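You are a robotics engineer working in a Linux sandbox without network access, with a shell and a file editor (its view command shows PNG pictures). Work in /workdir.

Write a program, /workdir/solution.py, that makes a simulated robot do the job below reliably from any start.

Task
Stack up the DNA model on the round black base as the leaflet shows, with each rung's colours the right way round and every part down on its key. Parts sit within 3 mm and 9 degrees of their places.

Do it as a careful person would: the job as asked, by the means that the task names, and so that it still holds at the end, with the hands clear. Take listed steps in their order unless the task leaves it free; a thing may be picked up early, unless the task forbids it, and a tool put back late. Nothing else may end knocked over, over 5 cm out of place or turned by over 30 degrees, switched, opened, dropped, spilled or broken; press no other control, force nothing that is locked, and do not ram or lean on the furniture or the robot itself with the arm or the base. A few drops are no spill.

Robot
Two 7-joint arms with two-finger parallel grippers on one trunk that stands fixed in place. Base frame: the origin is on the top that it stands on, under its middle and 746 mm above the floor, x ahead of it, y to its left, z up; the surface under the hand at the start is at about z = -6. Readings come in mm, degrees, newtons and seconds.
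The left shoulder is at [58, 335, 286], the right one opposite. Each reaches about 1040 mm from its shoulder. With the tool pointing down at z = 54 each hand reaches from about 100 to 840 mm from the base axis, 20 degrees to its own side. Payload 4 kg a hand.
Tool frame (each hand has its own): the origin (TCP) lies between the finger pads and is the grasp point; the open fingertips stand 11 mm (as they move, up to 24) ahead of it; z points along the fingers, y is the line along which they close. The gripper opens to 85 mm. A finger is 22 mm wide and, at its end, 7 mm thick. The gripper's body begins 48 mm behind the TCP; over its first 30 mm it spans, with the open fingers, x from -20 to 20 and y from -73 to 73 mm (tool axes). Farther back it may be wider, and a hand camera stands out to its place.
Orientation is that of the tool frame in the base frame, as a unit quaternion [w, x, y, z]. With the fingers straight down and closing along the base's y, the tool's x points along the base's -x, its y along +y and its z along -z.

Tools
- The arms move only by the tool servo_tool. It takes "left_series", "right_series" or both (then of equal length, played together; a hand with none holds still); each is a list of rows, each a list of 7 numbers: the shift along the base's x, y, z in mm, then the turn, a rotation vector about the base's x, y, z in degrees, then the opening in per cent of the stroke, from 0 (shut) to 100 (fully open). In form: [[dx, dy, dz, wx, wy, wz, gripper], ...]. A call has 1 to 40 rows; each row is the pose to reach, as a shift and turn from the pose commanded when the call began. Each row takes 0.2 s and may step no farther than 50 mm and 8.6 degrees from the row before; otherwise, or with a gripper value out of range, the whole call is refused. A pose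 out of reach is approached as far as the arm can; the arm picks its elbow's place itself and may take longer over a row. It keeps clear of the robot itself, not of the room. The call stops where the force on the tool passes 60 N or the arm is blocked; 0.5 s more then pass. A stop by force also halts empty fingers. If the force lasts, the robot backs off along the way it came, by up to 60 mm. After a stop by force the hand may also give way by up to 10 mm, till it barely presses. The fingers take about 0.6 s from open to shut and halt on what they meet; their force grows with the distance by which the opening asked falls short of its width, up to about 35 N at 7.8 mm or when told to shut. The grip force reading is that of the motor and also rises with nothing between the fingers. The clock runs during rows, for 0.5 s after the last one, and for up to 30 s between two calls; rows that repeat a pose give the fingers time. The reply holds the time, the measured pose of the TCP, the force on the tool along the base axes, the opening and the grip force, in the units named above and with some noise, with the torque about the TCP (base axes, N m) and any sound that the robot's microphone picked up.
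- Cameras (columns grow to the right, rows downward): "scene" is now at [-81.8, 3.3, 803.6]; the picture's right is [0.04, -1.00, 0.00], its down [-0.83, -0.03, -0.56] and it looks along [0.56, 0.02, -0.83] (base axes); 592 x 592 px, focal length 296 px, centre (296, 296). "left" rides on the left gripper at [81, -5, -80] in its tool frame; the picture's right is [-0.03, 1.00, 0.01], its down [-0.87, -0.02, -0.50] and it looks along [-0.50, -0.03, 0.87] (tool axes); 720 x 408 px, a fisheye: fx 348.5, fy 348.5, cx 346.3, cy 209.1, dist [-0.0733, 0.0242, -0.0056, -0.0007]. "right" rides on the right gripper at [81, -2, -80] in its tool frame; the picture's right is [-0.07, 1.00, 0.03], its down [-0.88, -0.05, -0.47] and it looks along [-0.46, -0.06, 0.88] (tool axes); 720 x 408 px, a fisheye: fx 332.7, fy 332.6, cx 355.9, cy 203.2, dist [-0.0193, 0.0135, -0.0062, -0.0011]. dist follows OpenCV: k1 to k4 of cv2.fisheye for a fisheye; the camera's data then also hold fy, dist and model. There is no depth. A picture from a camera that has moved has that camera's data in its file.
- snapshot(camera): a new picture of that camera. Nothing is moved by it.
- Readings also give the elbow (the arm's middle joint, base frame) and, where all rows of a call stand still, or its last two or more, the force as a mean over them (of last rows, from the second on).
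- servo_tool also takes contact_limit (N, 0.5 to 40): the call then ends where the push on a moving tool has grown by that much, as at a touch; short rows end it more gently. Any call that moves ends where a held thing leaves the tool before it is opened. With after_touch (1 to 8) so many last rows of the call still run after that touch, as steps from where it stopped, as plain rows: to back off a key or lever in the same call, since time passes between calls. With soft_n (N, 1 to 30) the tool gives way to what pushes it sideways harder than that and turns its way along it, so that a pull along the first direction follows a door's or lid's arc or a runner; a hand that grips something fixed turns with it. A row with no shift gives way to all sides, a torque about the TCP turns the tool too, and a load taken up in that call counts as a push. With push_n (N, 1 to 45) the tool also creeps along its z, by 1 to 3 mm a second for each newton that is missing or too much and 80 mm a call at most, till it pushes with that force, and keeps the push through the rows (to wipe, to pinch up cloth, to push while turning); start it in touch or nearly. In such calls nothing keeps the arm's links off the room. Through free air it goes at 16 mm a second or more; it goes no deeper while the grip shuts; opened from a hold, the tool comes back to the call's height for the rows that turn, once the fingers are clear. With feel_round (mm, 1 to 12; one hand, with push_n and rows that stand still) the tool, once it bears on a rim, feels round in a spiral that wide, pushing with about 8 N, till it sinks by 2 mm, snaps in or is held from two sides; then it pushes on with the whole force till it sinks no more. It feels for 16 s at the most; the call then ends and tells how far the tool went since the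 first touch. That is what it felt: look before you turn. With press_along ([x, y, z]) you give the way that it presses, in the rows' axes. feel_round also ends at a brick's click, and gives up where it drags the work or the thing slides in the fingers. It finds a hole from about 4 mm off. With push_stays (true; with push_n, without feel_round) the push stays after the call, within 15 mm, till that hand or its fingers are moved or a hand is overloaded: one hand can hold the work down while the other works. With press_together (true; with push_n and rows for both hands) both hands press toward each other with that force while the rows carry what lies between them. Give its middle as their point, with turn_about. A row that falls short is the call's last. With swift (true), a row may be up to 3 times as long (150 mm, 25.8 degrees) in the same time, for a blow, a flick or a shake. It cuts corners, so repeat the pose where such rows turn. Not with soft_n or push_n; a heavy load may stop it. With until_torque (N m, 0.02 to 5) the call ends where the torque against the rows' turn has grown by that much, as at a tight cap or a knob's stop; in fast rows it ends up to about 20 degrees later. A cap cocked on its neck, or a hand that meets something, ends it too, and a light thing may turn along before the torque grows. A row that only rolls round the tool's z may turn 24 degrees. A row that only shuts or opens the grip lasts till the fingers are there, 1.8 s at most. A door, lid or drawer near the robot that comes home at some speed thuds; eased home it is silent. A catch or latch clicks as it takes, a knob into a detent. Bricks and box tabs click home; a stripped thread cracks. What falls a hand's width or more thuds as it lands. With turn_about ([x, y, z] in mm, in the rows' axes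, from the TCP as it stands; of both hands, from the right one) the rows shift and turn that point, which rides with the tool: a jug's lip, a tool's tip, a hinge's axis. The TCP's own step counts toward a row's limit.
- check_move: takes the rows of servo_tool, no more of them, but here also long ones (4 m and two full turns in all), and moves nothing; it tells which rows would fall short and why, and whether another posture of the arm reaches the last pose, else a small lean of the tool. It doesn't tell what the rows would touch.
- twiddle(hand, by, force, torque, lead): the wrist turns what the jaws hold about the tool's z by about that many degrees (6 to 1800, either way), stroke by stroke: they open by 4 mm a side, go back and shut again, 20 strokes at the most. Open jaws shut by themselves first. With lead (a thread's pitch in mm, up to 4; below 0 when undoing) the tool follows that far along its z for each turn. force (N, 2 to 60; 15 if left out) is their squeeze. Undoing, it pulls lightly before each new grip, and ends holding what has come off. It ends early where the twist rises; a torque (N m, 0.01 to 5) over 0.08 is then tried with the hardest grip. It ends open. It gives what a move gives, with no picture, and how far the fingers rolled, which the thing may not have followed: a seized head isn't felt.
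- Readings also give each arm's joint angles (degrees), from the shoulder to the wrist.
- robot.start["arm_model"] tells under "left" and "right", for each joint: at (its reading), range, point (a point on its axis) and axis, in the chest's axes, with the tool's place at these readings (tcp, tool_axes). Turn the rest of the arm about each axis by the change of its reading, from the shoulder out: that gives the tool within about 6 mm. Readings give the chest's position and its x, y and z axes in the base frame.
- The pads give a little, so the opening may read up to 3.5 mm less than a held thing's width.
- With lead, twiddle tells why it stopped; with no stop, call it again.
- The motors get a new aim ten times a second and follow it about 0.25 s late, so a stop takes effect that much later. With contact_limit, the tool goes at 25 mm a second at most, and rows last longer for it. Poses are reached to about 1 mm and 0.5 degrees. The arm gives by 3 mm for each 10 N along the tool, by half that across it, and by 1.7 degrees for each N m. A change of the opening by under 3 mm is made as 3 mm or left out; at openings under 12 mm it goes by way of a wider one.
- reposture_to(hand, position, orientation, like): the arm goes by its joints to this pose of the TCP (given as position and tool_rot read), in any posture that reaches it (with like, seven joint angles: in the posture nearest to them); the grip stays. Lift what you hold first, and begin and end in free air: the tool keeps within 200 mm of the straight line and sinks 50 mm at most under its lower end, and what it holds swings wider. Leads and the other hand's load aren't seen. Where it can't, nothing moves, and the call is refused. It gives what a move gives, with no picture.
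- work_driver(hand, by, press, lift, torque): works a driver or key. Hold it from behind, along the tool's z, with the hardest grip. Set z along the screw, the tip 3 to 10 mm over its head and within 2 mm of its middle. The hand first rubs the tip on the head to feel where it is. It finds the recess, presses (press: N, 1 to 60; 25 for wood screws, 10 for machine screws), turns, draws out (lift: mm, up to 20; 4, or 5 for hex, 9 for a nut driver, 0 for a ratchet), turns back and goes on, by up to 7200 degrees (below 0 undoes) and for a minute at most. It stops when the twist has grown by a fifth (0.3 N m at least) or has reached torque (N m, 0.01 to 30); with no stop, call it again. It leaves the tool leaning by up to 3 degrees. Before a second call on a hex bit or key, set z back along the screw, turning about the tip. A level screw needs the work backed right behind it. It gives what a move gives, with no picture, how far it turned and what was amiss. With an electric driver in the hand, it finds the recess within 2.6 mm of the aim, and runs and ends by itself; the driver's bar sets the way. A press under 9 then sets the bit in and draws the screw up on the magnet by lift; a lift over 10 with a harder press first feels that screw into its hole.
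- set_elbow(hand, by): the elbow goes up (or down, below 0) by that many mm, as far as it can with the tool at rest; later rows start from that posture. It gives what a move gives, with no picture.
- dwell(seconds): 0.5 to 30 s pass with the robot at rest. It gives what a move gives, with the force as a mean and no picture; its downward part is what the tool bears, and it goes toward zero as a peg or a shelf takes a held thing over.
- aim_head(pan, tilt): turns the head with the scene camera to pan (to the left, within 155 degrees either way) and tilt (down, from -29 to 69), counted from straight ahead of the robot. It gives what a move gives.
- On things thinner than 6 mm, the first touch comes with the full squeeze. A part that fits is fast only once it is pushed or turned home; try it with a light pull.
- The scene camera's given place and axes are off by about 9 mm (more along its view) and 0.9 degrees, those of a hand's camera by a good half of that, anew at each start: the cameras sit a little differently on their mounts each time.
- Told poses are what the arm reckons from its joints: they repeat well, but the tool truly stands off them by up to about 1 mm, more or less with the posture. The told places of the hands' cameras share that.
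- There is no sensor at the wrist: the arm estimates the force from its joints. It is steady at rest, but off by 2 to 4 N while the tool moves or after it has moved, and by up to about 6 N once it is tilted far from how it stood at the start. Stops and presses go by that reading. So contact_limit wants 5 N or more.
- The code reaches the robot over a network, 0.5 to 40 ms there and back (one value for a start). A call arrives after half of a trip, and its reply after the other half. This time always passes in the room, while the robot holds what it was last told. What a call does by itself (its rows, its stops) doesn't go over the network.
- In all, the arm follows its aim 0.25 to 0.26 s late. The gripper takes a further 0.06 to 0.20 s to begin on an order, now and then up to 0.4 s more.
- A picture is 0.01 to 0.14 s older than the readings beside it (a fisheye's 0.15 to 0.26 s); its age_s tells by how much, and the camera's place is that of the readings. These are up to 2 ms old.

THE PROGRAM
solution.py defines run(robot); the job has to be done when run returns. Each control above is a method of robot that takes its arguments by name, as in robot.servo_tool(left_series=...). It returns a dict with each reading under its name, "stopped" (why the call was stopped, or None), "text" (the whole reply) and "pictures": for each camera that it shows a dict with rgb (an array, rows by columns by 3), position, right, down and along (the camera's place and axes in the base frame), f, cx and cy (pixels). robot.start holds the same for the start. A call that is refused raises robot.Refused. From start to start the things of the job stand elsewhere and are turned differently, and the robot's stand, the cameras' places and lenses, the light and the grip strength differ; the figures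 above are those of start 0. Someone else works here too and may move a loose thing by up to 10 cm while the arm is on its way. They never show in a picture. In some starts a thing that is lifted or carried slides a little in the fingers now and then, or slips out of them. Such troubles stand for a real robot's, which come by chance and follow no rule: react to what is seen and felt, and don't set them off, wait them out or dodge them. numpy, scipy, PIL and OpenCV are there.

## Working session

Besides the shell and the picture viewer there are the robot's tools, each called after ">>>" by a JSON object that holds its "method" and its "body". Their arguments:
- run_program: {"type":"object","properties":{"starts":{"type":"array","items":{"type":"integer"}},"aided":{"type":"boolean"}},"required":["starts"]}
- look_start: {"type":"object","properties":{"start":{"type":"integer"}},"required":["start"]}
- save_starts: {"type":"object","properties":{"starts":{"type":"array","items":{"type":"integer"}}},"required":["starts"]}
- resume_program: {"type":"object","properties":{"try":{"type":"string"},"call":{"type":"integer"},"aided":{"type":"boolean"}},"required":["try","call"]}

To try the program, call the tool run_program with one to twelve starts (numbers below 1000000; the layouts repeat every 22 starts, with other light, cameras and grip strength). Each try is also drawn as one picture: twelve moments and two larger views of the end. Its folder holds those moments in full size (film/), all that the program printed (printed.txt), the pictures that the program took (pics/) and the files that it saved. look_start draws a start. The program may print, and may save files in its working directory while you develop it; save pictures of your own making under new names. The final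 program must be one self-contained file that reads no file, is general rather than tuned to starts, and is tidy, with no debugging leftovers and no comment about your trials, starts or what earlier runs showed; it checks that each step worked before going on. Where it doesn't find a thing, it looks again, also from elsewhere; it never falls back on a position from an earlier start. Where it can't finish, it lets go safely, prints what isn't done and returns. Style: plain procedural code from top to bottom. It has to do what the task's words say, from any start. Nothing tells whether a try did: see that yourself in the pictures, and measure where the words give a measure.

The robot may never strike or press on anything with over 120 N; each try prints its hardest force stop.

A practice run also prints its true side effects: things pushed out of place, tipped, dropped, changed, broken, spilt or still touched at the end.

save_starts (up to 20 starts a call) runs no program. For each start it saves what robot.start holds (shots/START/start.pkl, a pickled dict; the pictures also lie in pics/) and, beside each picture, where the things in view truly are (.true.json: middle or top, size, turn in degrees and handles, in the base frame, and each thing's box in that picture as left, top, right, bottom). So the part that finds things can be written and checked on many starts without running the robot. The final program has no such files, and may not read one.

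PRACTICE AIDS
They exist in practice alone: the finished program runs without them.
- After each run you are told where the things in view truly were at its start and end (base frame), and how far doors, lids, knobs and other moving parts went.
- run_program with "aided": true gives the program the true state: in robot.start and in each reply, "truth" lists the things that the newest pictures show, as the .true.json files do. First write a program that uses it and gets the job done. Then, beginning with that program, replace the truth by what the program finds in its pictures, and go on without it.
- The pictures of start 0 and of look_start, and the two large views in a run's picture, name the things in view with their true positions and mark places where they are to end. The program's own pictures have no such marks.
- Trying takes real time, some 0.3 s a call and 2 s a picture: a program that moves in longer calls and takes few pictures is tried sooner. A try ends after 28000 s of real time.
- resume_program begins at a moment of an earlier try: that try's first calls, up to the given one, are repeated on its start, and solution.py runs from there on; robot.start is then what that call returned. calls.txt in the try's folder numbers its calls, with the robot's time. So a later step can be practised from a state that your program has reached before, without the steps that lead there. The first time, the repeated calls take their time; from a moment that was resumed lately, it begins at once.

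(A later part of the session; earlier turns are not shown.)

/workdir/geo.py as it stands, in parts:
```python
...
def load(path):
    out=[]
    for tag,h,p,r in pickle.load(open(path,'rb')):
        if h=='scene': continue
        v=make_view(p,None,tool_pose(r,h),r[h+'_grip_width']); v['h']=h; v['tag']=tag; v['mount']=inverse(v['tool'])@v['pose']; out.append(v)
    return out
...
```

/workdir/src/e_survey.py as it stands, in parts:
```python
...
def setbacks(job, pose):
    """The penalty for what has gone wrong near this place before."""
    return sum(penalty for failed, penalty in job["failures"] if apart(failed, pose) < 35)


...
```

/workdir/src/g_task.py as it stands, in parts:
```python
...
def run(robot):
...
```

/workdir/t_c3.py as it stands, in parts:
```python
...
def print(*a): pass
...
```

>>> {"method": "run_program", "body": {"starts": [300,301,302,303,304,305,306,307,308,309,310,311], "aided": false}}

```text
start 300: the program ran to its end; ended at 854 s after 540 calls; force stops 0; side effects: none; picture: runs/021_start300/film.png
truly, at the start (base frame, mm): green and red rung middle [302.0, 346.0, 14.0], turned -5.0 degrees; helix spacer middle [127.0, -15.0, 3.0], turned 52.0 degrees; yellow and blue rung middle [274.0, -86.0, 14.0], turned 176.0 degrees; helix spacer middle [196.0, -65.0, 11.0], turned -108.0 degrees; yellow and blue rung middle [282.0, 217.0, 14.0], turned -2.0 degrees; helix spacer middle [171.0, -152.0, 11.0], turned -82.0 degrees; green and red rung middle [287.0, 280.0, 14.0], turned 158.0 degrees; helix spacer middle [155.0, -244.0, 8.0], turned -95.0 degrees; green and red rung middle [278.0, -139.0, 14.0], turned 179.0 degrees; helix spacer middle [224.0, 418.0, 11.0], turned 50.0 degrees; yellow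 and blue rung middle [256.0, -220.0, 14.0], turned -170.0 degrees; helix spacer middle [184.0, 338.0, 11.0], turned -149.0 degrees; green and red rung middle [292.0, -22.0, 14.0], turned -24.0 degrees; helix spacer middle [205.0, 288.0, 11.0], turned -78.0 degrees; yellow and blue rung middle [343.0, 449.0, 10.0], turned 39.0 degrees; helix leaflet middle [587.0, 113.0, 127.0], turned -87.0 degrees
truly, at the end (base frame, mm): green and red rung middle [238.0, 93.0, 153.0], turned 120.0 degrees; yellow and blue rung middle [238.0, 94.0, 74.0], turned 156.0 degrees; yellow and blue rung middle [237.0, 94.0, 54.0], turned -60.0 degrees; green and red rung middle [237.0, 94.0, 94.0], turned -168.0 degrees; helix spacer middle [238.0, 93.0, 160.0], turned -25.0 degrees; green and red rung middle [237.0, 94.0, 113.0], turned -132.0 degrees; yellow and blue rung middle [237.0, 93.0, 133.0], turned 84.0 degrees; green and red rung middle [237.0, 94.0, 35.0], turned -96.0 degrees; helix spacer middle [238.0, 94.0, 81.0], turned 12.0 degrees; yellow and blue rung middle [238.0, 94.0, 172.0], turned -24.0 degrees
The model is complete.

start 301: the program ran to its end; ended at 774 s after 495 calls; force stops 0; side effects: none; picture: runs/021_start301/film.png
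truly, at the start (base frame, mm): green and red rung middle [285.0, 304.0, 11.0], turned 180.0 degrees; helix spacer middle [204.0, -118.0, 9.0], turned 133.0 degrees; yellow and blue rung middle [287.0, -340.0, 11.0], turned 151.0 degrees; helix spacer middle [198.0, -191.0, 9.0], turned 13.0 degrees; yellow and blue rung middle [286.0, 239.0, 11.0], turned 3.0 degrees; helix spacer middle [401.0, -186.0, 1.0], turned -78.0 degrees; green and red rung middle [299.0, 176.0, 11.0], turned 3.0 degrees; helix spacer middle [177.0, -277.0, 9.0], turned 93.0 degrees; green and red rung middle [303.0, -129.0, 11.0], turned 178.0 degrees; helix spacer middle [152.0, 382.0, 9.0], turned -76.0 degrees; yellow and blue rung middle [299.0, -183.0, 11.0], turned -17.0 degrees; helix spacer middle [163.0, 312.0, 9.0], turned 95.0 degrees; green and red rung middle [310.0, -243.0, 11.0], turned 2.0 degrees; helix spacer middle [426.0, 318.0, 1.0], turned -122.0 degrees; yellow and blue rung middle [304.0, 394.0, 11.0], turned -146.0 degrees; helix leaflet middle [556.0, -98.0, 125.0], turned -95.0 degrees
truly, at the end (base frame, mm): green and red rung middle [296.0, 9.0, 147.0], turned 150.0 degrees; yellow and blue rung middle [296.0, 9.0, 167.0], turned 6.0 degrees; yellow and blue rung middle [296.0, 9.0, 51.0], turned -30.0 degrees; green and red rung middle [296.0, 9.0, 90.0], turned -138.0 degrees; helix spacer middle [296.0, 9.0, 116.0], turned 114.0 degrees; green and red rung middle [296.0, 10.0, 32.0], turned -67.0 degrees; helix spacer middle [296.0, 9.0, 155.0], turned -174.0 degrees; yellow and blue rung middle [296.0, 9.0, 70.0], turned -175.0 degrees; helix spacer middle [296.0, 9.0, 135.0], turned 150.0 degrees; green and red rung middle [296.0, 9.0, 109.0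], turned -102.0 degrees; yellow and blue rung middle [296.0, 9.0, 128.0], turned 114.0 degrees
The model is complete.

start 302: the program ran to its end; ended at 686 s after 474 calls; force stops 0; side effects: none; picture: runs/021_start302/film.png
truly, at the start (base frame, mm): green and red rung middle [300.0, 285.0, 13.0], turned 178.0 degrees; helix spacer middle [204.0, -89.0, 10.0], turned -50.0 degrees; yellow and blue rung middle [283.0, -277.0, 13.0], turned -22.0 degrees; helix spacer middle [194.0, -134.0, 10.0], turned 143.0 degrees; yellow and blue rung middle [261.0, 177.0, 13.0], turned -14.0 degrees; helix spacer middle [395.0, -214.0, 3.0], turned -119.0 degrees; green and red rung middle [291.0, 227.0, 13.0], turned 162.0 degrees; helix spacer middle [166.0, -264.0, 10.0], turned 21.0 degrees; green and red rung middle [301.0, -84.0, 13.0], turned 168.0 degrees; helix spacer middle [317.0, 353.0, 10.0], turned -173.0 degrees; yellow and blue rung middle [303.0, -152.0, 13.0], turned 179.0 degrees; helix spacer middle [449.0, 228.0, 3.0], turned -136.0 degrees; green and red rung middle [304.0, -215.0, 13.0], turned -16.0 degrees; helix spacer middle [183.0, 223.0, 10.0], turned -105.0 degrees; yellow and blue rung middle [390.0, 375.0, 10.0], turned -85.0 degrees; helix leaflet middle [605.0, -78.0, 127.0], turned -98.0 degrees
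truly, at the end (base frame, mm): green and red rung middle [219.0, 44.0, 161.0], turned 109.0 degrees; yellow and blue rung middle [219.0, 43.0, 182.0], turned -36.0 degrees; yellow and blue rung middle [219.0, 43.0, 57.0], turned -72.0 degrees; green and red rung middle [219.0, 43.0, 99.0], turned -179.0 degrees; helix spacer middle [219.0, 44.0, 169.0], turned -36.0 degrees; green and red rung middle [219.0, 43.0, 37.0], turned -108.0 degrees; yellow and blue rung middle [219.0, 44.0, 78.0], turned 144.0 degrees; green and red rung middle [219.0, 43.0, 120.0], turned -143.0 degrees; helix spacer middle [219.0, 44.0, 148.0], turned -71.0 degrees; yellow and blue rung middle [219.0, 43.0, 140.0], turned 72.0 degrees
The model is complete.

start 303: the program ran to its end; ended at 787 s after 501 calls; force stops 0; side effects: none; picture: runs/021_start303/film.png
truly, at the start (base frame, mm): green and red rung middle [327.0, 391.0, 11.0], turned 1.0 degrees; helix spacer middle [204.0, 25.0, 9.0], turned -167.0 degrees; yellow and blue rung middle [345.0, 276.0, 11.0], turned -161.0 degrees; helix spacer middle [189.0, -24.0, 9.0], turned -41.0 degrees; yellow and blue rung middle [330.0, 329.0, 11.0], turned -158.0 degrees; helix spacer middle [149.0, -118.0, 9.0], turned 62.0 degrees; green and red rung middle [283.0, -59.0, 11.0], turned -19.0 degrees; helix spacer middle [151.0, -245.0, 0.0], turned -109.0 degrees; green and red rung middle [266.0, -125.0, 11.0], turned -173.0 degrees; helix spacer middle [186.0, 444.0, 9.0], turned -23.0 degrees; yellow and blue rung middle [243.0, -187.0, 11.0], turned -1.0 degrees; helix spacer middle [191.0, 366.0, 9.0], turned -88.0 degrees; green and red rung middle [303.0, 11.0, 11.0], turned -16.0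 degrees; helix spacer middle [225.0, 327.0, 9.0], turned -125.0 degrees; yellow and blue rung middle [403.0, 480.0, 3.0], turned -81.0 degrees; helix leaflet middle [584.0, 144.0, 124.0], turned -104.0 degrees
truly, at the end (base frame, mm): green and red rung middle [261.0, 123.0, 158.0], turned 65.0 degrees; yellow and blue rung middle [261.0, 122.0, 75.0], turned 101.0 degrees; yellow and blue rung middle [261.0, 122.0, 137.0], turned 29.0 degrees; helix spacer middle [262.0, 122.0, 83.0], turned -44.0 degrees; green and red rung middle [261.0, 122.0, 116.0], turned 174.0 degrees; helix spacer middle [260.0, 122.0, 124.0], turned 30.0 degrees; green and red rung middle [261.0, 122.0, 96.0], turned 137.0 degrees; helix spacer middle [262.0, 123.0, 166.0], turned -79.0 degrees; yellow and blue rung middle [262.0, 122.0, 55.0], turned -115.0 degrees; helix spacer middle [261.0, 122.0, 145.0], turned 65.0 degrees; green and red rung middle [261.0, 122.0, 34.0], turned -152.0 degrees; helix spacer middle [261.0, 122.0, 104.0], turned 173.0 degrees; yellow and blue rung middle [262.0, 123.0, 179.0], turned -80.0 degrees
The model is complete.

start 304: the program ran to its end; ended at 661 s after 445 calls; force stops 0; side effects: none; picture: runs/021_start304/film.png
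truly, at the start (base frame, mm): green and red rung middle [324.0, -182.0, 8.0], turned -161.0 degrees; helix spacer middle [203.0, -211.0, 5.0], turned -158.0 degrees; yellow and blue rung middle [350.0, -304.0, 8.0], turned 34.0 degrees; helix spacer middle [237.0, -276.0, 6.0], turned -118.0 degrees; yellow and blue rung middle [312.0, 290.0, 8.0], turned 0.0 degrees; helix spacer middle [253.0, -329.0, 6.0], turned 39.0 degrees; green and red rung middle [339.0, 173.0, 8.0], turned -3.0 degrees; helix spacer middle [352.0, -367.0, 6.0], turned 51.0 degrees; green and red rung middle [502.0, -376.0, 0.0], turned 0.0 degrees; helix spacer middle [263.0, 343.0, -2.0], turned -31.0 degrees; yellow and blue rung middle [342.0, 239.0, 8.0], turned -167.0 degrees; helix spacer middle [439.0, 182.0, -2.0], turned -64.0 degrees; green and red rung middle [340.0, -240.0, 8.0], turned 12.0 degrees; helix spacer middle [219.0, 124.0, 5.0], turned 34.0 degrees; yellow and blue rung middle [346.0, 114.0, 8.0], turned -4.0 degrees; right helix board middle [314.0, -268.0, -6.0], turned -75.0 degrees
truly, at the end (base frame, mm): green and red rung middle [334.0, -40.0, 30.0], turned -75.0 degrees; yellow and blue rung middle [334.0, -40.0, 127.0], turned 105.0 degrees; helix spacer middle [334.0, -40.0, 115.0], turned 106.0 degrees; yellow and blue rung middle [334.0, -39.0, 166.0], turned -2.0 degrees; helix spacer middle [334.0, -40.0, 135.0], turned -38.0 degrees; green and red rung middle [334.0, -40.0, 88.0], turned -146.0 degrees; green and red rung middle [334.0, -39.0, 147.0], turned 142.0 degrees; helix spacer middle [334.0, -39.0, 154.0], turned -2.0 degrees; yellow and blue rung middle [334.0, -39.0, 69.0], turned 180.0 degrees; green and red rung middle [334.0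, -40.0, 108.0], turned -110.0 degrees; yellow and blue rung middle [334.0, -39.0, 49.0], turned -38.0 degrees
The model is complete.

start 305: the program ran to its end; ended at 771 s after 494 calls; force stops 0; side effects: none; picture: runs/021_start305/film.png
truly, at the start (base frame, mm): green and red rung middle [316.0, 379.0, 13.0], turned 177.0 degrees; helix spacer middle [201.0, 46.0, 10.0], turned -44.0 degrees; yellow and blue rung middle [306.0, 440.0, 13.0], turned -173.0 degrees; helix spacer middle [204.0, -25.0, 10.0], turned -58.0 degrees; yellow and blue rung middle [334.0, 37.0, 13.0], turned -180.0 degrees; helix spacer middle [229.0, -95.0, 10.0], turned -107.0 degrees; green and red rung middle [332.0, 298.0, 13.0], turned 2.0 degrees; helix spacer middle [202.0, -200.0, 7.0], turned 23.0 degrees; green and red rung middle [361.0, -186.0, 11.0], turned -25.0 degrees; helix spacer middle [169.0, 469.0, 10.0], turned -11.0 degrees; yellow and blue rung middle [316.0, -92.0, 13.0], turned 180.0 degrees; helix spacer middle [225.0, 411.0, 10.0], turned -133.0 degrees; green and red rung middle [322.0, -17.0, 13.0], turned 180.0 degrees; helix spacer middle [204.0, 373.0, 10.0], turned -84.0 degrees; yellow and blue rung middle [281.0, 502.0, 13.0], turned -6.0 degrees; right helix board middle [277.0, -63.0, -3.0], turned -86.0 degrees
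truly, at the end (base frame, mm): green and red rung middle [237.0, 171.0, 99.0], turned -157.0 degrees; yellow and blue rung middle [237.0, 171.0, 141.0], turned 94.0 degrees; yellow and blue rung middle [237.0, 171.0, 57.0], turned -52.0 degrees; helix spacer middle [237.0, 171.0, 86.0], turned 22.0 degrees; green and red rung middle [237.0, 171.0, 120.0], turned -122.0 degrees; helix spacer middle [238.0, 171.0, 170.0], turned 165.0 degrees; green and red rung middle [238.0, 171.0, 162.0], turned 129.0 degrees; yellow and blue rung middle [238.0, 171.0, 78.0], turned 165.0 degrees; helix spacer middle [237.0, 171.0, 107.0], turned -122.0 degrees; green and red rung middle [237.0, 171.0, 36.0], turned -87.0 degrees; helix spacer middle [238.0, 171.0, 128.0], turned -86.0 degrees; yellow and blue rung middle [238.0, 171.0, 183.0], turned -14.0 degrees
The model is complete.

start 306: the program ran to its end; ended at 680 s after 459 calls; force stops 0; side effects: none; picture: runs/021_start306/film.png
truly, at the start (base frame, mm): green and red rung middle [329.0, 328.0, 13.0], turned 9.0 degrees; helix spacer middle [216.0, -4.0, 11.0], turned 23.0 degrees; yellow and blue rung middle [340.0, 402.0, 13.0], turned 175.0 degrees; helix spacer middle [194.0, -78.0, 11.0], turned 146.0 degrees; yellow and blue rung middle [300.0, 199.0, 13.0], turned -164.0 degrees; helix spacer middle [207.0, -206.0, 11.0], turned -163.0 degrees; green and red rung middle [305.0, 268.0, 13.0], turned 177.0 degrees; helix spacer middle [161.0, -174.0, 11.0], turned 28.0 degrees; green and red rung middle [310.0, -276.0, 11.0], turned 116.0 degrees; helix spacer middle [253.0, 401.0, 11.0], turned 89.0 degrees; yellow and blue rung middle [292.0, -98.0, 13.0], turned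 0.0 degrees; helix spacer middle [207.0, 339.0, 11.0], turned -6.0 degrees; green and red rung middle [300.0, -20.0, 13.0], turned 172.0 degrees; helix spacer middle [229.0, 295.0, 11.0], turned -72.0 degrees; yellow and blue rung middle [244.0, -160.0, 13.0], turned -3.0 degrees; helix leaflet middle [544.0, 34.0, 128.0], turned -90.0 degrees
truly, at the end (base frame, mm): green and red rung middle [241.0, 91.0, 109.0], turned -147.0 degrees; yellow and blue rung middle [241.0, 92.0, 128.0], turned 70.0 degrees; yellow and blue rung middle [241.0, 91.0, 53.0], turned -75.0 degrees; green and red rung middle [241.0, 92.0, 147.0], turned 105.0 degrees; green and red rung middle [241.0, 92.0, 90.0], turned 176.0 degrees; helix spacer middle [242.0, 91.0, 135.0], turned 106.0 degrees; yellow and blue rung middle [241.0, 91.0, 72.0], turned 141.0 degrees; helix spacer middle [241.0, 92.0, 154.0], turned -39.0 degrees; green and red rung middle [241.0, 92.0, 34.0], turned -111.0 degrees; yellow and blue rung middle [241.0, 92.0, 166.0], turned -39.0 degrees
The model is complete.

start 307: the program ran to its end; ended at 825 s after 527 calls; force stops 0; side effects: none; picture: runs/021_start307/film.png
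truly, at the start (base frame, mm): green and red rung middle [276.0, 367.0, 17.0], turned 7.0 degrees; helix spacer middle [183.0, -33.0, 15.0], turned -174.0 degrees; yellow and blue rung middle [275.0, -21.0, 17.0], turned -164.0 degrees; helix spacer middle [188.0, -93.0, 15.0], turned -112.0 degrees; yellow and blue rung middle [286.0, 247.0, 17.0], turned -174.0 degrees; helix spacer middle [185.0, -165.0, 15.0], turned 3.0 degrees; green and red rung middle [302.0, 319.0, 17.0], turned 6.0 degrees; helix spacer middle [196.0, -216.0, 15.0], turned 106.0 degrees; green and red rung middle [372.0, -241.0, 13.0], turned 167.0 degrees; helix spacer middle [162.0, 433.0, 15.0], turned -160.0 degrees; yellow and blue rung middle [311.0, 426.0, 17.0], turned 5.0 degrees; helix spacer middle [194.0, 382.0, 15.0], turned 45.0 degrees; green and red rung middle [279.0, -106.0, 17.0], turned 9.0 degrees; helix spacer middle [173.0, 304.0, 15.0], turned -175.0 degrees; yellow and blue rung middle [271.0, -160.0, 17.0], turned 12.0 degrees; helix base middle [220.0, 97.0, 16.0], turned -72.0 degrees
truly, at the end (base frame, mm): green and red rung middle [220.0, 97.0, 159.0], turned 145.0 degrees; yellow and blue rung middle [220.0, 98.0, 59.0], turned -36.0 degrees; yellow and blue rung middle [220.0, 97.0, 79.0], turned -180.0 degrees; green and red rung middle [220.0, 98.0, 99.0], turned -144.0 degrees; green and red rung middle [220.0, 98.0, 119.0], turned -108.0 degrees; helix spacer middle [220.0, 98.0, 167.0], turned -179.0 degrees; yellow and blue rung middle [220.0, 97.0, 179.0], turned 0.0 degrees; helix spacer middle [220.0, 98.0, 147.0], turned -36.0 degrees; green and red rung middle [220.0, 97.0, 39.0], turned -72.0 degrees; yellow and blue rung middle [220.0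, 98.0, 139.0], turned 108.0 degrees
The model is complete.

start 308: the program ran to its end; ended at 743 s after 491 calls; force stops 0; side effects: none; picture: runs/021_start308/film.png
truly, at the start (base frame, mm): green and red rung middle [318.0, -273.0, 12.0], turned -9.0 degrees; helix spacer middle [186.0, -123.0, 9.0], turned 35.0 degrees; yellow and blue rung middle [313.0, -142.0, 12.0], turned 6.0 degrees; helix spacer middle [223.0, -305.0, 9.0], turned 51.0 degrees; yellow and blue rung middle [271.0, 281.0, 12.0], turned 179.0 degrees; helix spacer middle [211.0, -252.0, 9.0], turned 9.0 degrees; green and red rung middle [282.0, 161.0, 12.0], turned 12.0 degrees; helix spacer middle [208.0, -342.0, 9.0], turned 24.0 degrees; green and red rung middle [324.0, -357.0, 12.0], turned 157.0 degrees; helix spacer middle [187.0, 339.0, 9.0], turned -157.0 degrees; yellow and blue rung middle [305.0, -200.0, 12.0], turned 1.0 degrees; helix spacer middle [154.0, 283.0, 9.0], turned -165.0 degrees; green and red rung middle [280.0, 228.0, 12.0], turned 176.0 degrees; helix spacer middle [176.0, 227.0, 9.0], turned -92.0 degrees; yellow and blue rung middle [318.0, 395.0, 11.0], turned -106.0 degrees; helix leaflet middle [561.0, 148.0, 126.0], turned -99.0 degrees
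truly, at the end (base frame, mm): green and red rung middle [267.0, -2.0, 111.0], turned -147.0 degrees; yellow and blue rung middle [267.0, -2.0, 53.0], turned -76.0 degrees; yellow and blue rung middle [267.0, -2.0, 130.0], turned 69.0 degrees; green and red rung middle [267.0, -2.0, 33.0], turned -112.0 degrees; green and red rung middle [266.0, -2.0, 150.0], turned 103.0 degrees; yellow and blue rung middle [267.0, -2.0, 72.0], turned 140.0 degrees; helix spacer middle [267.0, -2.0, 157.0], turned -40.0 degrees; green and red rung middle [267.0, -2.0, 91.0], turned 176.0 degrees; yellow and blue rung middle [266.0, -2.0, 169.0], turned -40.0 degrees
The model is complete.

start 309: the program ran to its end; ended at 735 s after 484 calls; force stops 0; side effects: none; picture: runs/021_start309/film.png
truly, at the start (base frame, mm): green and red rung middle [306.0, 275.0, 9.0], turned -14.0 degrees; helix spacer middle [148.0, -88.0, 7.0], turned 154.0 degrees; yellow and blue rung middle [282.0, -213.0, 9.0], turned -11.0 degrees; helix spacer middle [364.0, -259.0, 0.0], turned 27.0 degrees; yellow and blue rung middle [280.0, 221.0, 9.0], turned 169.0 degrees; helix spacer middle [177.0, -345.0, 0.0], turned 119.0 degrees; green and red rung middle [298.0, 149.0, 9.0], turned -166.0 degrees; helix spacer middle [176.0, -185.0, 7.0], turned 116.0 degrees; green and red rung middle [316.0, -348.0, 2.0], turned 26.0 degrees; helix spacer middle [184.0, 334.0, 7.0], turned 59.0 degrees; yellow and blue rung middle [273.0, -157.0, 9.0], turned -1.0 degrees; helix spacer middle [225.0, 337.0, 7.0], turned -176.0 degrees; green and red rung middle [276.0, -100.0, 9.0], turned 174.0 degrees; helix spacer middle [192.0, 235.0, 7.0], turned 171.0 degrees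; yellow and blue rung middle [351.0, 381.0, 2.0], turned 150.0 degrees; helix leaflet middle [507.0, -62.0, 124.0], turned -92.0 degrees
truly, at the end (base frame, mm): green and red rung middle [261.0, 23.0, 109.0], turned -154.0 degrees; yellow and blue rung middle [261.0, 23.0, 128.0], turned 62.0 degrees; yellow and blue rung middle [262.0, 23.0, 51.0], turned -82.0 degrees; helix spacer middle [262.0, 23.0, 155.0], turned -46.0 degrees; green and red rung middle [262.0, 23.0, 89.0], turned 169.0 degrees; helix spacer middle [261.0, 23.0, 116.0], turned 62.0 degrees; green and red rung middle [262.0, 23.0, 148.0], turned 98.0 degrees; helix spacer middle [261.0, 23.0, 136.0], turned 98.0 degrees; yellow and blue rung middle [261.0, 23.0, 70.0], turned 132.0 degrees; green and red rung middle [262.0, 23.0, 31.0], turned -119.0 degrees; yellow and blue rung middle [262.0, 23.0, 167.0], turned -46.0 degrees
The model is complete.

start 310: the program ran to its end; ended at 792 s after 506 calls; force stops 0; side effects: none; picture: runs/021_start310/film.png
truly, at the start (base frame, mm): green and red rung middle [265.0, -251.0, 11.0], turned 174.0 degrees; helix spacer middle [158.0, -45.0, 9.0], turned -45.0 degrees; yellow and blue rung middle [280.0, 186.0, 11.0], turned -5.0 degrees; helix spacer middle [378.0, -116.0, 1.0], turned -175.0 degrees; yellow and blue rung middle [268.0, 255.0, 11.0], turned 163.0 degrees; helix spacer middle [151.0, -297.0, 1.0], turned -131.0 degrees; green and red rung middle [276.0, -115.0, 11.0], turned -171.0 degrees; helix spacer middle [172.0, -229.0, 9.0], turned -168.0 degrees; green and red rung middle [278.0, -55.0, 11.0], turned -12.0 degrees; helix spacer middle [205.0, 414.0, 9.0], turned -113.0 degrees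; yellow and blue rung middle [283.0, 332.0, 11.0], turned -177.0 degrees; helix spacer middle [182.0, 326.0, 9.0], turned 73.0 degrees; green and red rung middle [264.0, -178.0, 11.0], turned -6.0 degrees; helix spacer middle [257.0, 419.0, 9.0], turned 117.0 degrees; yellow and blue rung middle [404.0, 434.0, 3.0], turned 105.0 degrees; helix leaflet middle [571.0, 93.0, 126.0], turned -89.0 degrees
truly, at the end (base frame, mm): green and red rung middle [253.0, 74.0, 93.0], turned 162.0 degrees; helix spacer middle [253.0, 74.0, 61.0], turned -55.0 degrees; yellow and blue rung middle [253.0, 74.0, 53.0], turned -91.0 degrees; helix spacer middle [253.0, 73.0, 41.0], turned 89.0 degrees; yellow and blue rung middle [253.0, 74.0, 133.0], turned 53.0 degrees; helix spacer middle [253.0, 74.0, 140.0], turned -91.0 degrees; green and red rung middle [253.0, 74.0, 113.0], turned -163.0 degrees; helix spacer middle [253.0, 74.0, 81.0], turned 161.0 degrees; green and red rung middle [253.0, 73.0, 33.0], turned -128.0 degrees; helix spacer middle [253.0, 73.0, 160.0], turned -55.0 degrees; yellow and blue rung middle [253.0, 73.0, 172.0], turned -55.0 degrees; helix spacer middle [253.0, 74.0, 120.0], turned -127.0 degrees; green and red rung middle [253.0, 73.0, 152.0], turned 88.0 degrees; helix spacer middle [253.0, 74.0, 101.0], turned 17.0 degrees; yellow and blue rung middle [253.0, 74.0, 73.0], turned 125.0 degrees
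The model is complete.

start 311: the program ran to its end; ended at 819 s after 540 calls; force stops 0; side effects: none; picture: runs/021_start311/film.png
truly, at the start (base frame, mm): green and red rung middle [309.0, -109.0, 16.0], turned -177.0 degrees; helix spacer middle [215.0, 10.0, 14.0], turned -10.0 degrees; yellow and blue rung middle [278.0, 267.0, 16.0], turned -12.0 degrees; helix spacer middle [204.0, -69.0, 14.0], turned -150.0 degrees; yellow and blue rung middle [319.0, -42.0, 16.0], turned 10.0 degrees; helix spacer middle [210.0, -180.0, 14.0], turned -60.0 degrees; green and red rung middle [290.0, 321.0, 16.0], turned -5.0 degrees; helix spacer middle [257.0, -237.0, 6.0], turned 79.0 degrees; green and red rung middle [352.0, -246.0, 8.0], turned 178.0 degrees; helix spacer middle [386.0, 274.0, 6.0], turned 161.0 degrees; yellow and blue rung middle [275.0, 396.0, 16.0], turned 151.0 degrees; helix spacer middle [184.0, 502.0, 6.0], turned 14.0 degrees; green and red rung middle [312.0, 17.0, 16.0], turned -178.0 degrees; helix spacer middle [205.0, 319.0, 14.0], turned 125.0 degrees; yellow and blue rung middle [388.0, 464.0, 13.0], turned -179.0 degrees; helix leaflet middle [570.0, 183.0, 130.0], turned -87.0 degrees
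truly, at the end (base frame, mm): green and red rung middle [237.0, 137.0, 97.0], turned 173.0 degrees; yellow and blue rung middle [237.0, 137.0, 58.0], turned -81.0 degrees; yellow and blue rung middle [237.0, 137.0, 77.0], turned 136.0 degrees; helix spacer middle [237.0, 137.0, 85.0], turned 172.0 degrees; green and red rung middle [237.0, 137.0, 156.0], turned 102.0 degrees; helix spacer middle [237.0, 138.0, 104.0], turned 30.0 degrees; green and red rung middle [237.0, 138.0, 117.0], turned -149.0 degrees; yellow and blue rung middle [237.0, 137.0, 176.0], turned -43.0 degrees; helix spacer middle [237.0, 137.0, 164.0], turned -42.0 degrees; green and red rung middle [237.0, 137.0, 38.0], turned -117.0 degrees; yellow and blue rung middle [237.0, 137.0, 136.0], turned 67.0 degrees
The model is complete.
```

```bash
cd /workdir && cp solution.py solution_final_021.py
cat > chk.py <<'EOF'
import numpy as np, sys
def check(name, rows):
    rungs = sorted([r for r in rows if r[0] in "GY"], key=lambda r: r[3])
    sp = [r for r in rows if r[0] == "S"]
    kinds = "".join(r[0] for r in rungs)
    a = np.array([r[1:] for r in rungs], float)
    want = np.array([0,36,252,288,324,180,216,72])
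    dy = (a[:,3]-a[0,3]-want+180)%360-180
    step = np.diff(a[:,2]); pitch=(a[-1,2]-a[0,2])/7
    allxy = np.array([r[1:3] for r in rows], float)
    xy = np.linalg.norm(allxy-a[0,:2],axis=1).max()
    sd=[]
    for s in sp:
        k=int(round((s[3]-a[0,2]-0.37*pitch)/pitch))
        sd.append(abs((s[4]-a[0,3]-36*(k+1)+90)%180-90))
    print(name, kinds, "order ok" if kinds=="GYYGGYGY" else "ORDER WRONG", "| rung yaw err max %.0f"%np.abs(dy).max(), "| spacer yaw err max %.0f (%d in view)"%(max(sd),len(sd)), "| xy max %.1f"%xy, "| z steps %d..%d"%(step.min(),step.max()))
def parse(t):
    return [(p.split()[0], *map(float,p.split()[1:])) for p in t.split(";")]
for line in open(sys.argv[1]):
    n,t=line.split(":"); check(n,parse(t))
EOF
cat > end021.txt <<'EOF'
300:G 238 93 153 120;Y 238 94 74 156;Y 237 94 54 -60;G 237 94 94 -168;S 238 93 160 -25;G 237 94 113 -132;Y 237 93 133 84;G 237 94 35 -96;S 238 94 81 12;Y 238 94 172 -24
301:G 296 9 147 150;Y 296 9 167 6;Y 296 9 51 -30;G 296 9 90 -138;S 296 9 116 114;G 296 10 32 -67;S 296 9 155 -174;Y 296 9 70 -175;S 296 9 135 150;G 296 9 109 -102;Y 296 9 128 114
302:G 219 44 161 109;Y 219 43 182 -36;Y 219 43 57 -72;G 219 43 99 -179;S 219 44 169 -36;G 219 43 37 -108;Y 219 44 78 144;G 219 43 120 -143;S 219 44 148 -71;Y 219 43 140 72
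303:G 261 123 158 65;Y 261 122 75 101;Y 261 122 137 29;S 262 122 83 -44;G 261 122 116 174;S 260 122 124 30;G 261 122 96 137;S 262 123 166 -79;Y 262 122 55 -115;S 261 122 145 65;G 261 122 34 -152;S 261 122 104 173;Y 262 123 179 -80
304:G 334 -40 30 -75;Y 334 -40 127 105;S 334 -40 115 106;Y 334 -39 166 -2;S 334 -40 135 -38;G 334 -40 88 -146;G 334 -39 147 142;S 334 -39 154 -2;Y 334 -39 69 180;G 334 -40 108 -110;Y 334 -39 49 -38
305:G 237 171 99 -157;Y 237 171 141 94;Y 237 171 57 -52;S 237 171 86 22;G 237 171 120 -122;S 238 171 170 165;G 238 171 162 129;Y 238 171 78 165;S 237 171 107 -122;G 237 171 36 -87;S 238 171 128 -86;Y 238 171 183 -14
306:G 241 91 109 -147;Y 241 92 128 70;Y 241 91 53 -75;G 241 92 147 105;G 241 92 90 176;S 242 91 135 106;Y 241 91 72 141;S 241 92 154 -39;G 241 92 34 -111;Y 241 92 166 -39
307:G 220 97 159 145;Y 220 98 59 -36;Y 220 97 79 -180;G 220 98 99 -144;G 220 98 119 -108;S 220 98 167 -179;Y 220 97 179 0;S 220 98 147 -36;G 220 97 39 -72;Y 220 98 139 108
308:G 267 -2 111 -147;Y 267 -2 53 -76;Y 267 -2 130 69;G 267 -2 33 -112;G 266 -2 150 103;Y 267 -2 72 140;S 267 -2 157 -40;G 267 -2 91 176;Y 266 -2 169 -40
309:G 261 23 109 -154;Y 261 23 128 62;Y 262 23 51 -82;S 262 23 155 -46;G 262 23 89 169;S 261 23 116 62;G 262 23 148 98;S 261 23 136 98;Y 261 23 70 132;G 262 23 31 -119;Y 262 23 167 -46
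310:G 253 74 93 162;S 253 74 61 -55;Y 253 74 53 -91;S 253 73 41 89;Y 253 74 133 53;S 253 74 140 -91;G 253 74 113 -163;S 253 74 81 161;G 253 73 33 -128;S 253 73 160 -55;Y 253 73 172 -55;S 253 74 120 -127;G 253 73 152 88;S 253 74 101 17;Y 253 74 73 125
311:G 237 137 97 173;Y 237 137 58 -81;Y 237 137 77 136;S 237 137 85 172;G 237 137 156 102;S 237 138 104 30;G 237 138 117 -149;Y 237 137 176 -43;S 237 137 164 -42;G 237 137 38 -117;Y 237 137 136 67
EOF
python3 chk.py end021.txt; ls runs/021_start300; head -c 1200 runs/021_start300/calls.txt; echo; grep -il "left the tool\|thud" runs/021*/calls.txt
```

```text
300 GYYGGYGY order ok | rung yaw err max 0 | spacer yaw err max 1 (2 in view) | xy max 1.4 | z steps 19..20
301 GYYGGYGY order ok | rung yaw err max 1 | spacer yaw err max 1 (3 in view) | xy max 1.0 | z steps 19..20
302 GYYGGYGY order ok | rung yaw err max 1 | spacer yaw err max 1 (2 in view) | xy max 1.0 | z steps 20..21
303 GYYGGYGY order ok | rung yaw err max 2 | spacer yaw err max 2 (5 in view) | xy max 1.4 | z steps 20..21
304 GYYGGYGY order ok | rung yaw err max 3 | spacer yaw err max 1 (3 in view) | xy max 1.0 | z steps 19..20
305 GYYGGYGY order ok | rung yaw err max 2 | spacer yaw err max 1 (4 in view) | xy max 1.0 | z steps 21..21
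306 GYYGGYGY order ok | rung yaw err max 1 | spacer yaw err max 1 (2 in view) | xy max 1.4 | z steps 18..19
307 GYYGGYGY order ok | rung yaw err max 1 | spacer yaw err max 1 (2 in view) | xy max 1.0 | z steps 20..20
308 GYYGGYGY order ok | rung yaw err max 1 | spacer yaw err max 0 (1 in view) | xy max 1.0 | z steps 19..20
309 GYYGGYGY order ok | rung yaw err max 1 | spacer yaw err max 1 (3 in view) | xy max 1.0 | z steps 19..20
310 GYYGGYGY order ok | rung yaw err max 2 | spacer yaw err max 1 (7 in view) | xy max 1.0 | z steps 19..20
311 GYYGGYGY order ok | rung yaw err max 4 | spacer yaw err max 3 (3 in view) | xy max 1.0 | z steps 19..20
calls.txt
film
film.png
pics
printed.txt
solution.py
1 1.6 s set_elbow
2 3.3 s servo_tool
3 11.6 s reposture_to
4 12.7 s servo_tool
5 13.5 s set_elbow
6 15.8 s servo_tool
7 22.9 s reposture_to
8 24.0 s servo_tool
9 25.1 s aim_head
10 25.1 s snapshot
11 30.6 s servo_tool
12 30.6 s snapshot
13 33.3 s servo_tool
14 33.3 s snapshot
15 35.5 s servo_tool
16 35.5 s snapshot
17 38.0 s servo_tool
18 38.0 s snapshot
19 40.5 s servo_tool
20 40.5 s snapshot
21 43.1 s servo_tool
22 43.1 s snapshot
23 45.7 s servo_tool
24 45.8 s snapshot
25 47.4 s servo_tool
26 47.4 s snapshot
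27 49.9 s servo_tool
28 49.9 s snapshot
29 52.7 s servo_tool
30 57.8 s servo_tool
31 58.9 s servo_tool
32 64.1 s servo_tool
33 69.7 s servo_tool
34 69.7 s snapshot
35 72.3 s servo_tool
36 72.3 s snapshot
37 74.6 s servo_tool
38 74.6 s snapshot
39 77.2 s servo_tool
40 77.2 s snapshot
41 79.7 s servo_tool
42 79.7 s snapshot
43 82.2 s servo_tool
44 82.2 s snapshot
45 84.9 s servo_tool
46 84.9 s snapshot
47 86.6 s servo_tool
48 86.6 s snapshot
49 89.0 s servo_tool
50 89.0 s snapshot
51 91.9 s servo_tool
52 96.7 s servo_tool
53 97.8 s servo_tool
54 102.2 s servo_tool
55 102.2 s snapshot
56 106.4 s servo_tool
57 106.4 s snapshot
58 108.5 s servo_tool
59 108.5 s snapshot
60 110.6 s
```

View /workdir/runs/021_start300/film.png

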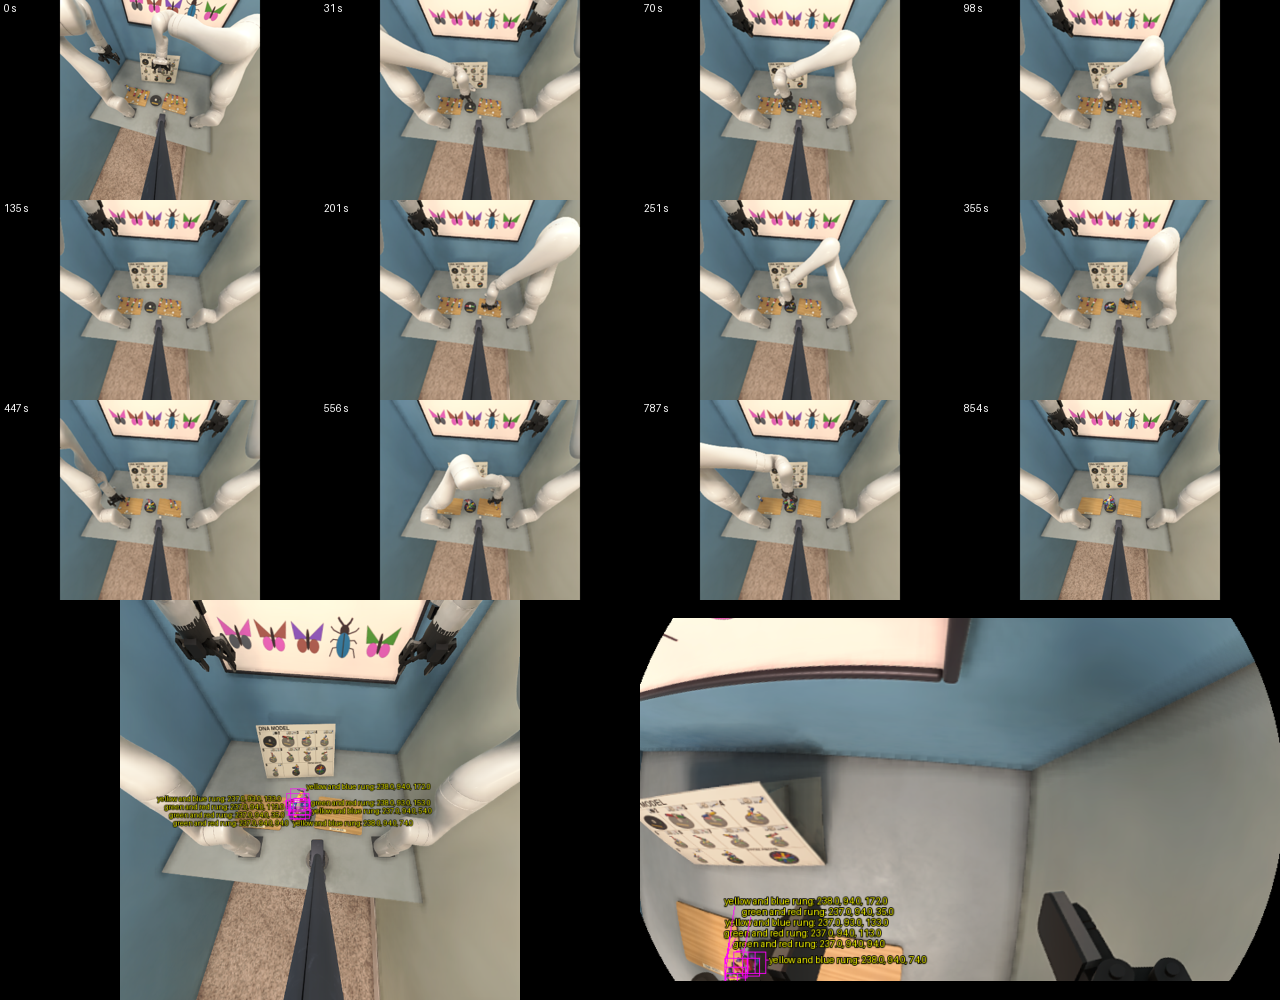

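```bash
cd /workdir && python3 - <<'EOF'
import json,glob,re
first={300:-96,301:-67,302:-108,303:-152,304:-75,305:-87,306:-111,307:-72,308:-112,309:-119,310:-128,311:-117}
for s,y in first.items():
    found=None
    for f in glob.glob(f"shots/{s%22}/**/*.true.json",recursive=True):
        d=json.load(open(f))
        d=d if isinstance(d,list) else d.get("things",d)
        for t in d:
            if "base" in t["name"]: found=t
    print(s,s%22,"first rung",y,"base",None if not found else {k:found[k] for k in found if k in("middle","turn","turned","turn_deg")})
print()
for s in first:
    calls=[l.split() for l in open(f"runs/021_start{s}/calls.txt")]
    code="".join({"servo_tool":"m","snapshot":"S","check_move":"c","reposture_to":"R","set_elbow":"e","aim_head":"h"}[c[3]] for c in calls)
    print(s,[(m.start()+1,m.group().count("S")) for m in re.finditer(r"(?:[mR]{1,5}S){7,}",code)])
EOF
ls runs/021_start300/pics | tail -5; ls runs/021_start300/pics | sed -n 18,30p
```

```text
300 14 first rung -96 base None
301 15 first rung -67 base None
302 16 first rung -108 base None
303 17 first rung -152 base None
304 18 first rung -75 base None
305 19 first rung -87 base None
306 20 first rung -111 base None
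307 21 first rung -72 base {}
308 0 first rung -112 base None
309 1 first rung -119 base None
310 2 first rung -128 base None
311 3 first rung -117 base None

300 [(11, 35), (196, 10)]
301 [(11, 27), (396, 10)]
302 [(11, 28)]
303 [(11, 28)]
304 [(11, 27)]
305 [(11, 29)]
306 [(11, 27)]
307 [(11, 27), (161, 10)]
308 [(11, 28), (321, 12)]
309 [(11, 27), (148, 12)]
310 [(11, 27), (345, 10)]
311 [(11, 27), (288, 10)]
583_left.png
585_left.json
585_left.png
587_left.json
587_left.png
024_left.png
027_left.json
027_left.png
029_left.json
029_left.png
031_left.json
031_left.png
034_left.json
034_left.png
043_right.json
043_right.png
045_right.json
045_right.png
```

```bash
cd /workdir && cat acc.py; cat mont.py; ls -d runs/*/ | tr '\n' ' '; python3 - <<'EOF'
import re,glob
for s in range(300,312):
    calls=[l.split() for l in open(f"runs/021_start{s}/calls.txt")]
    code="".join({"servo_tool":"m","snapshot":"S","check_move":"c","reposture_to":"R","set_elbow":"e","aim_head":"h"}[c[3]] for c in calls)
    pics=sorted(glob.glob(f"runs/021_start{s}/pics/*.png"))
    print(s, code.count("S"), len(pics))
    for m in list(re.finditer(r"(?:[mR]{1,5}S){7,}",code))[1:]:
        print("   ",code[m.start()-30:m.start()],"|",m.group(),"|",code[m.end():m.end()+12])
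EOF
```

```text
# acc.py rundirs: true offset of each stacked part from the base's axis, from the last snapshots (aided runs)
import sys,pickle,numpy as np
for d in sys.argv[1:]:
    L=pickle.load(open(d+'/log.pkl','rb'))
    base=None; parts={}
    for e in L:
        for t in e[6] or []:
            if t['name']=='helix base': base=t
    for e in L[-6:]:
        for t in e[6] or []:
            if ('rung' in t['name'] or 'spacer' in t['name']) and np.hypot(*(np.array(t['centre'][:2])-base['centre'][:2]))<8: parts[round(t['centre'][2])]=t
    o=[]; k=0
    for z in sorted(parts):
        t=parts[z]; dx,dy=np.array(t['centre'][:2])-base['centre'][:2]
        o.append('%s%d,%d/%d'%('' if 'rung' in t['name'] else 's',dx,dy,(t['yaw']-base['yaw']+18)%36-18))
    print(d[5:],' '.join(o))
import sys,cv2,numpy as np
def mont(ims,cols):
    h=max(i.shape[0] for i in ims); w=max(i.shape[1] for i in ims)
    ims=[cv2.copyMakeBorder(i,0,h-i.shape[0],0,w-i.shape[1],cv2.BORDER_CONSTANT) for i in ims]
    while len(ims)%cols: ims.append(np.zeros_like(ims[0]))
    return np.vstack([np.hstack(ims[i:i+cols]) for i in range(0,len(ims),cols)])
if __name__=='__main__':
    out,cols,sc=sys.argv[1],int(sys.argv[2]),float(sys.argv[3])
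    ims=[]
    for f in sys.argv[4:]:
        im=cv2.imread(f)
        if 'scene' not in f and 'film' not in f: im=im[::-1,::-1]
        im=cv2.resize(im,None,fx=sc,fy=sc,interpolation=cv2.INTER_CUBIC if sc>1 else cv2.INTER_AREA)
        cv2.putText(im,f.split('/')[-1][:-4],(5,18),0,0.55,(0,255,255),1)
        ims.append(im)
    cv2.imwrite(out,mont(ims,cols))
runs/002_start1/ runs/004_start0/ runs/005_start0/ runs/006_start0/ runs/007_start1/ runs/007_start17/ runs/008_start1/ runs/008_start14/ runs/008_start19/ runs/008_start8/ runs/009_start1/ runs/009_start19/ runs/009_start8/ runs/010_start1/ runs/011_start1/ runs/011_start14/ runs/011_start19/ runs/011_start2/ runs/011_start3/ runs/011_start8/ runs/012_start1/ runs/012_start11/ runs/012_start14/ runs/012_start15/ runs/012_start17/ runs/012_start19/ runs/012_start2/ runs/012_start21/ runs/012_start3/ runs/012_start5/ runs/012_start8/ runs/012_start9/ runs/013_start10/ runs/013_start11/ runs/013_start12/ runs/013_start13/ runs/013_start16/ runs/013_start18/ runs/013_start19/ runs/013_start2/ runs/013_start3/ runs/013_start4/ runs/013_start6/ runs/013_start7/ runs/014_start10/ runs/014_start101/ runs/014_start102/ runs/014_start103/ runs/014_start105/ runs/014_start109/ runs/014_start111/ runs/014_start115/ runs/014_start118/ runs/014_start18/ runs/014_start20/ runs/014_start44/ runs/015_start10/ runs/015_start12/ runs/015_start13/ runs/015_start20/ runs/015_start4/ runs/015_start7/ runs/016_start102/ runs/016_start200/ runs/016_start201/ runs/016_start202/ runs/016_start203/ runs/016_start204/ runs/016_start205/ runs/016_start206/ runs/016_start207/ runs/016_start208/ runs/016_start209/ runs/016_start210/ runs/017_start0/ runs/017_start9/ runs/018_start0/ runs/018_start12/ runs/018_start3/ runs/018_start9/ runs/019_start1/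 runs/019_start12/ runs/019_start15/ runs/019_start19/ runs/019_start203/ runs/019_start206/ runs/019_start207/ runs/019_start22/ runs/019_start23/ runs/019_start24/ runs/019_start25/ runs/019_start6/ runs/020_start19/ runs/020_start25/ runs/020_start8/ runs/020_start9/ runs/021_start300/ runs/021_start301/ runs/021_start302/ runs/021_start303/ runs/021_start304/ runs/021_start305/ runs/021_start306/ runs/021_start307/ runs/021_start308/ runs/021_start309/ runs/021_start310/ runs/021_start311/ 300 148 151
    SmScmmmmmSmSmmmmmmmRmSmScmSmSc | mmmmSmSmSmSmSmSmmSmSmSmS | cmSmScmmmmmS
301 132 135
    mScmSmScmmmmmSmSmmmmmmmSmScccc | mmmmSmSmRmSmSmSmSmmSmSmSmS | mccmSmSmccmm
302 125 128
303 129 132
304 121 124
305 128 131
306 122 125
307 138 141
    ScmmmmmSmSmmmmmmmmmSmScmSmSccm | mmmmmSmSmSmSmSmSmmSmSmSmS | cmSmScmmmmmS
308 135 138
    mScmSmScmmmmmSmSmmmmmmmmmSmSmc | mSmSmSmSmSmSmSmSmmSmSmSmS | mcmSmScmmmmm
309 134 137
    mSmScmSmScmmmmmSmSmmmmmmmSmSmc | mSmSmSmSmRmSmSmSmSmmSmSmSmS | cmSmScmmmmmS
310 136 139
    mmSmScmSmScmmmmmSmSmmmmmmmSmSc | mmmmSmSmRmSmSmSmSmmSmSmSmS | mccmSmScmmmm
311 138 141
    mScmmmmmSmSmmmmmmmSmScmSmScmmm | mmmmmSmSmSmSmSmSmmSmSmSmS | cmSmScmmmmmS
```

```bash
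cd /workdir && python3 - <<'EOF'
import re,glob,subprocess,pickle,os
files=[]
for s in range(300,312):
    calls=[l.split() for l in open(f"runs/021_start{s}/calls.txt")]
    code="".join({"servo_tool":"m","snapshot":"S","check_move":"c","reposture_to":"R","set_elbow":"e","aim_head":"h"}[c[3]] for c in calls)
    pics=sorted(glob.glob(f"runs/021_start{s}/pics/*.png"))[3:]
    for m in list(re.finditer(r"(?:[mR]{1,5}S){7,}",code))[1:]:
        k=code[:m.start()].count("S")
        files+= [pics[k-1],pics[k+1],pics[k+3]]
        print(s,pics[k-1],pics[k+1],pics[k+3])
subprocess.run(["python3","mont.py","v/setbacks.png","3","0.62"]+files)
first={300:-96,301:-67,302:-108,303:-152,304:-75,305:-87,306:-111,307:-72,308:-112,309:-119,310:-128,311:-117}
for s,y in first.items():
    out=[]
    for d in sorted(glob.glob("runs/01[234689]_start*")):
        if int(d.split("start")[1])%22==s%22 and os.path.exists(d+"/log.pkl"):
            L=pickle.load(open(d+"/log.pkl","rb"))
            b=[t for e in L for t in (e[6] or []) if t["name"]=="helix base"]
            del L
            if b: out.append((b[0]["centre"][:2],b[0]["yaw"])); break
    print(s,"bottom rung",y,"base of this layout",out)
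EOF
```

```text
300 runs/021_start300/pics/224_left.png runs/021_start300/pics/233_left.png runs/021_start300/pics/237_left.png
301 runs/021_start301/pics/434_right.png runs/021_start301/pics/446_right.png runs/021_start301/pics/452_right.png
307 runs/021_start307/pics/187_left.png runs/021_start307/pics/199_left.png runs/021_start307/pics/203_left.png
308 runs/021_start308/pics/361_left.png runs/021_start308/pics/367_right.png runs/021_start308/pics/371_right.png
309 runs/021_start309/pics/175_right.png runs/021_start309/pics/182_left.png runs/021_start309/pics/186_left.png
310 runs/021_start310/pics/385_right.png runs/021_start310/pics/394_right.png runs/021_start310/pics/400_right.png
311 runs/021_start311/pics/323_left.png runs/021_start311/pics/336_left.png runs/021_start311/pics/340_left.png
300 bottom rung -96 base of this layout [([237.0, 94.0], -96.0)]
301 bottom rung -67 base of this layout [([296.0, 9.0], -66.0)]
302 bottom rung -108 base of this layout [([219.0, 43.0], -108.0)]
303 bottom rung -152 base of this layout [([261.0, 122.0], -152.0)]
304 bottom rung -75 base of this layout [([334.0, -39.0], -74.0)]
305 bottom rung -87 base of this layout [([237.0, 170.0], -87.0)]
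306 bottom rung -111 base of this layout [([238.0, 90.0], -112.0)]
307 bottom rung -72 base of this layout [([220.0, 97.0], -72.0)]
308 bottom rung -112 base of this layout [([266.0, -2.0], -112.0)]
309 bottom rung -119 base of this layout [([262.0, 23.0], -119.0)]
310 bottom rung -128 base of this layout [([253.0, 73.0], -127.0)]
311 bottom rung -117 base of this layout [([236.0, 137.0], -117.0)]
```

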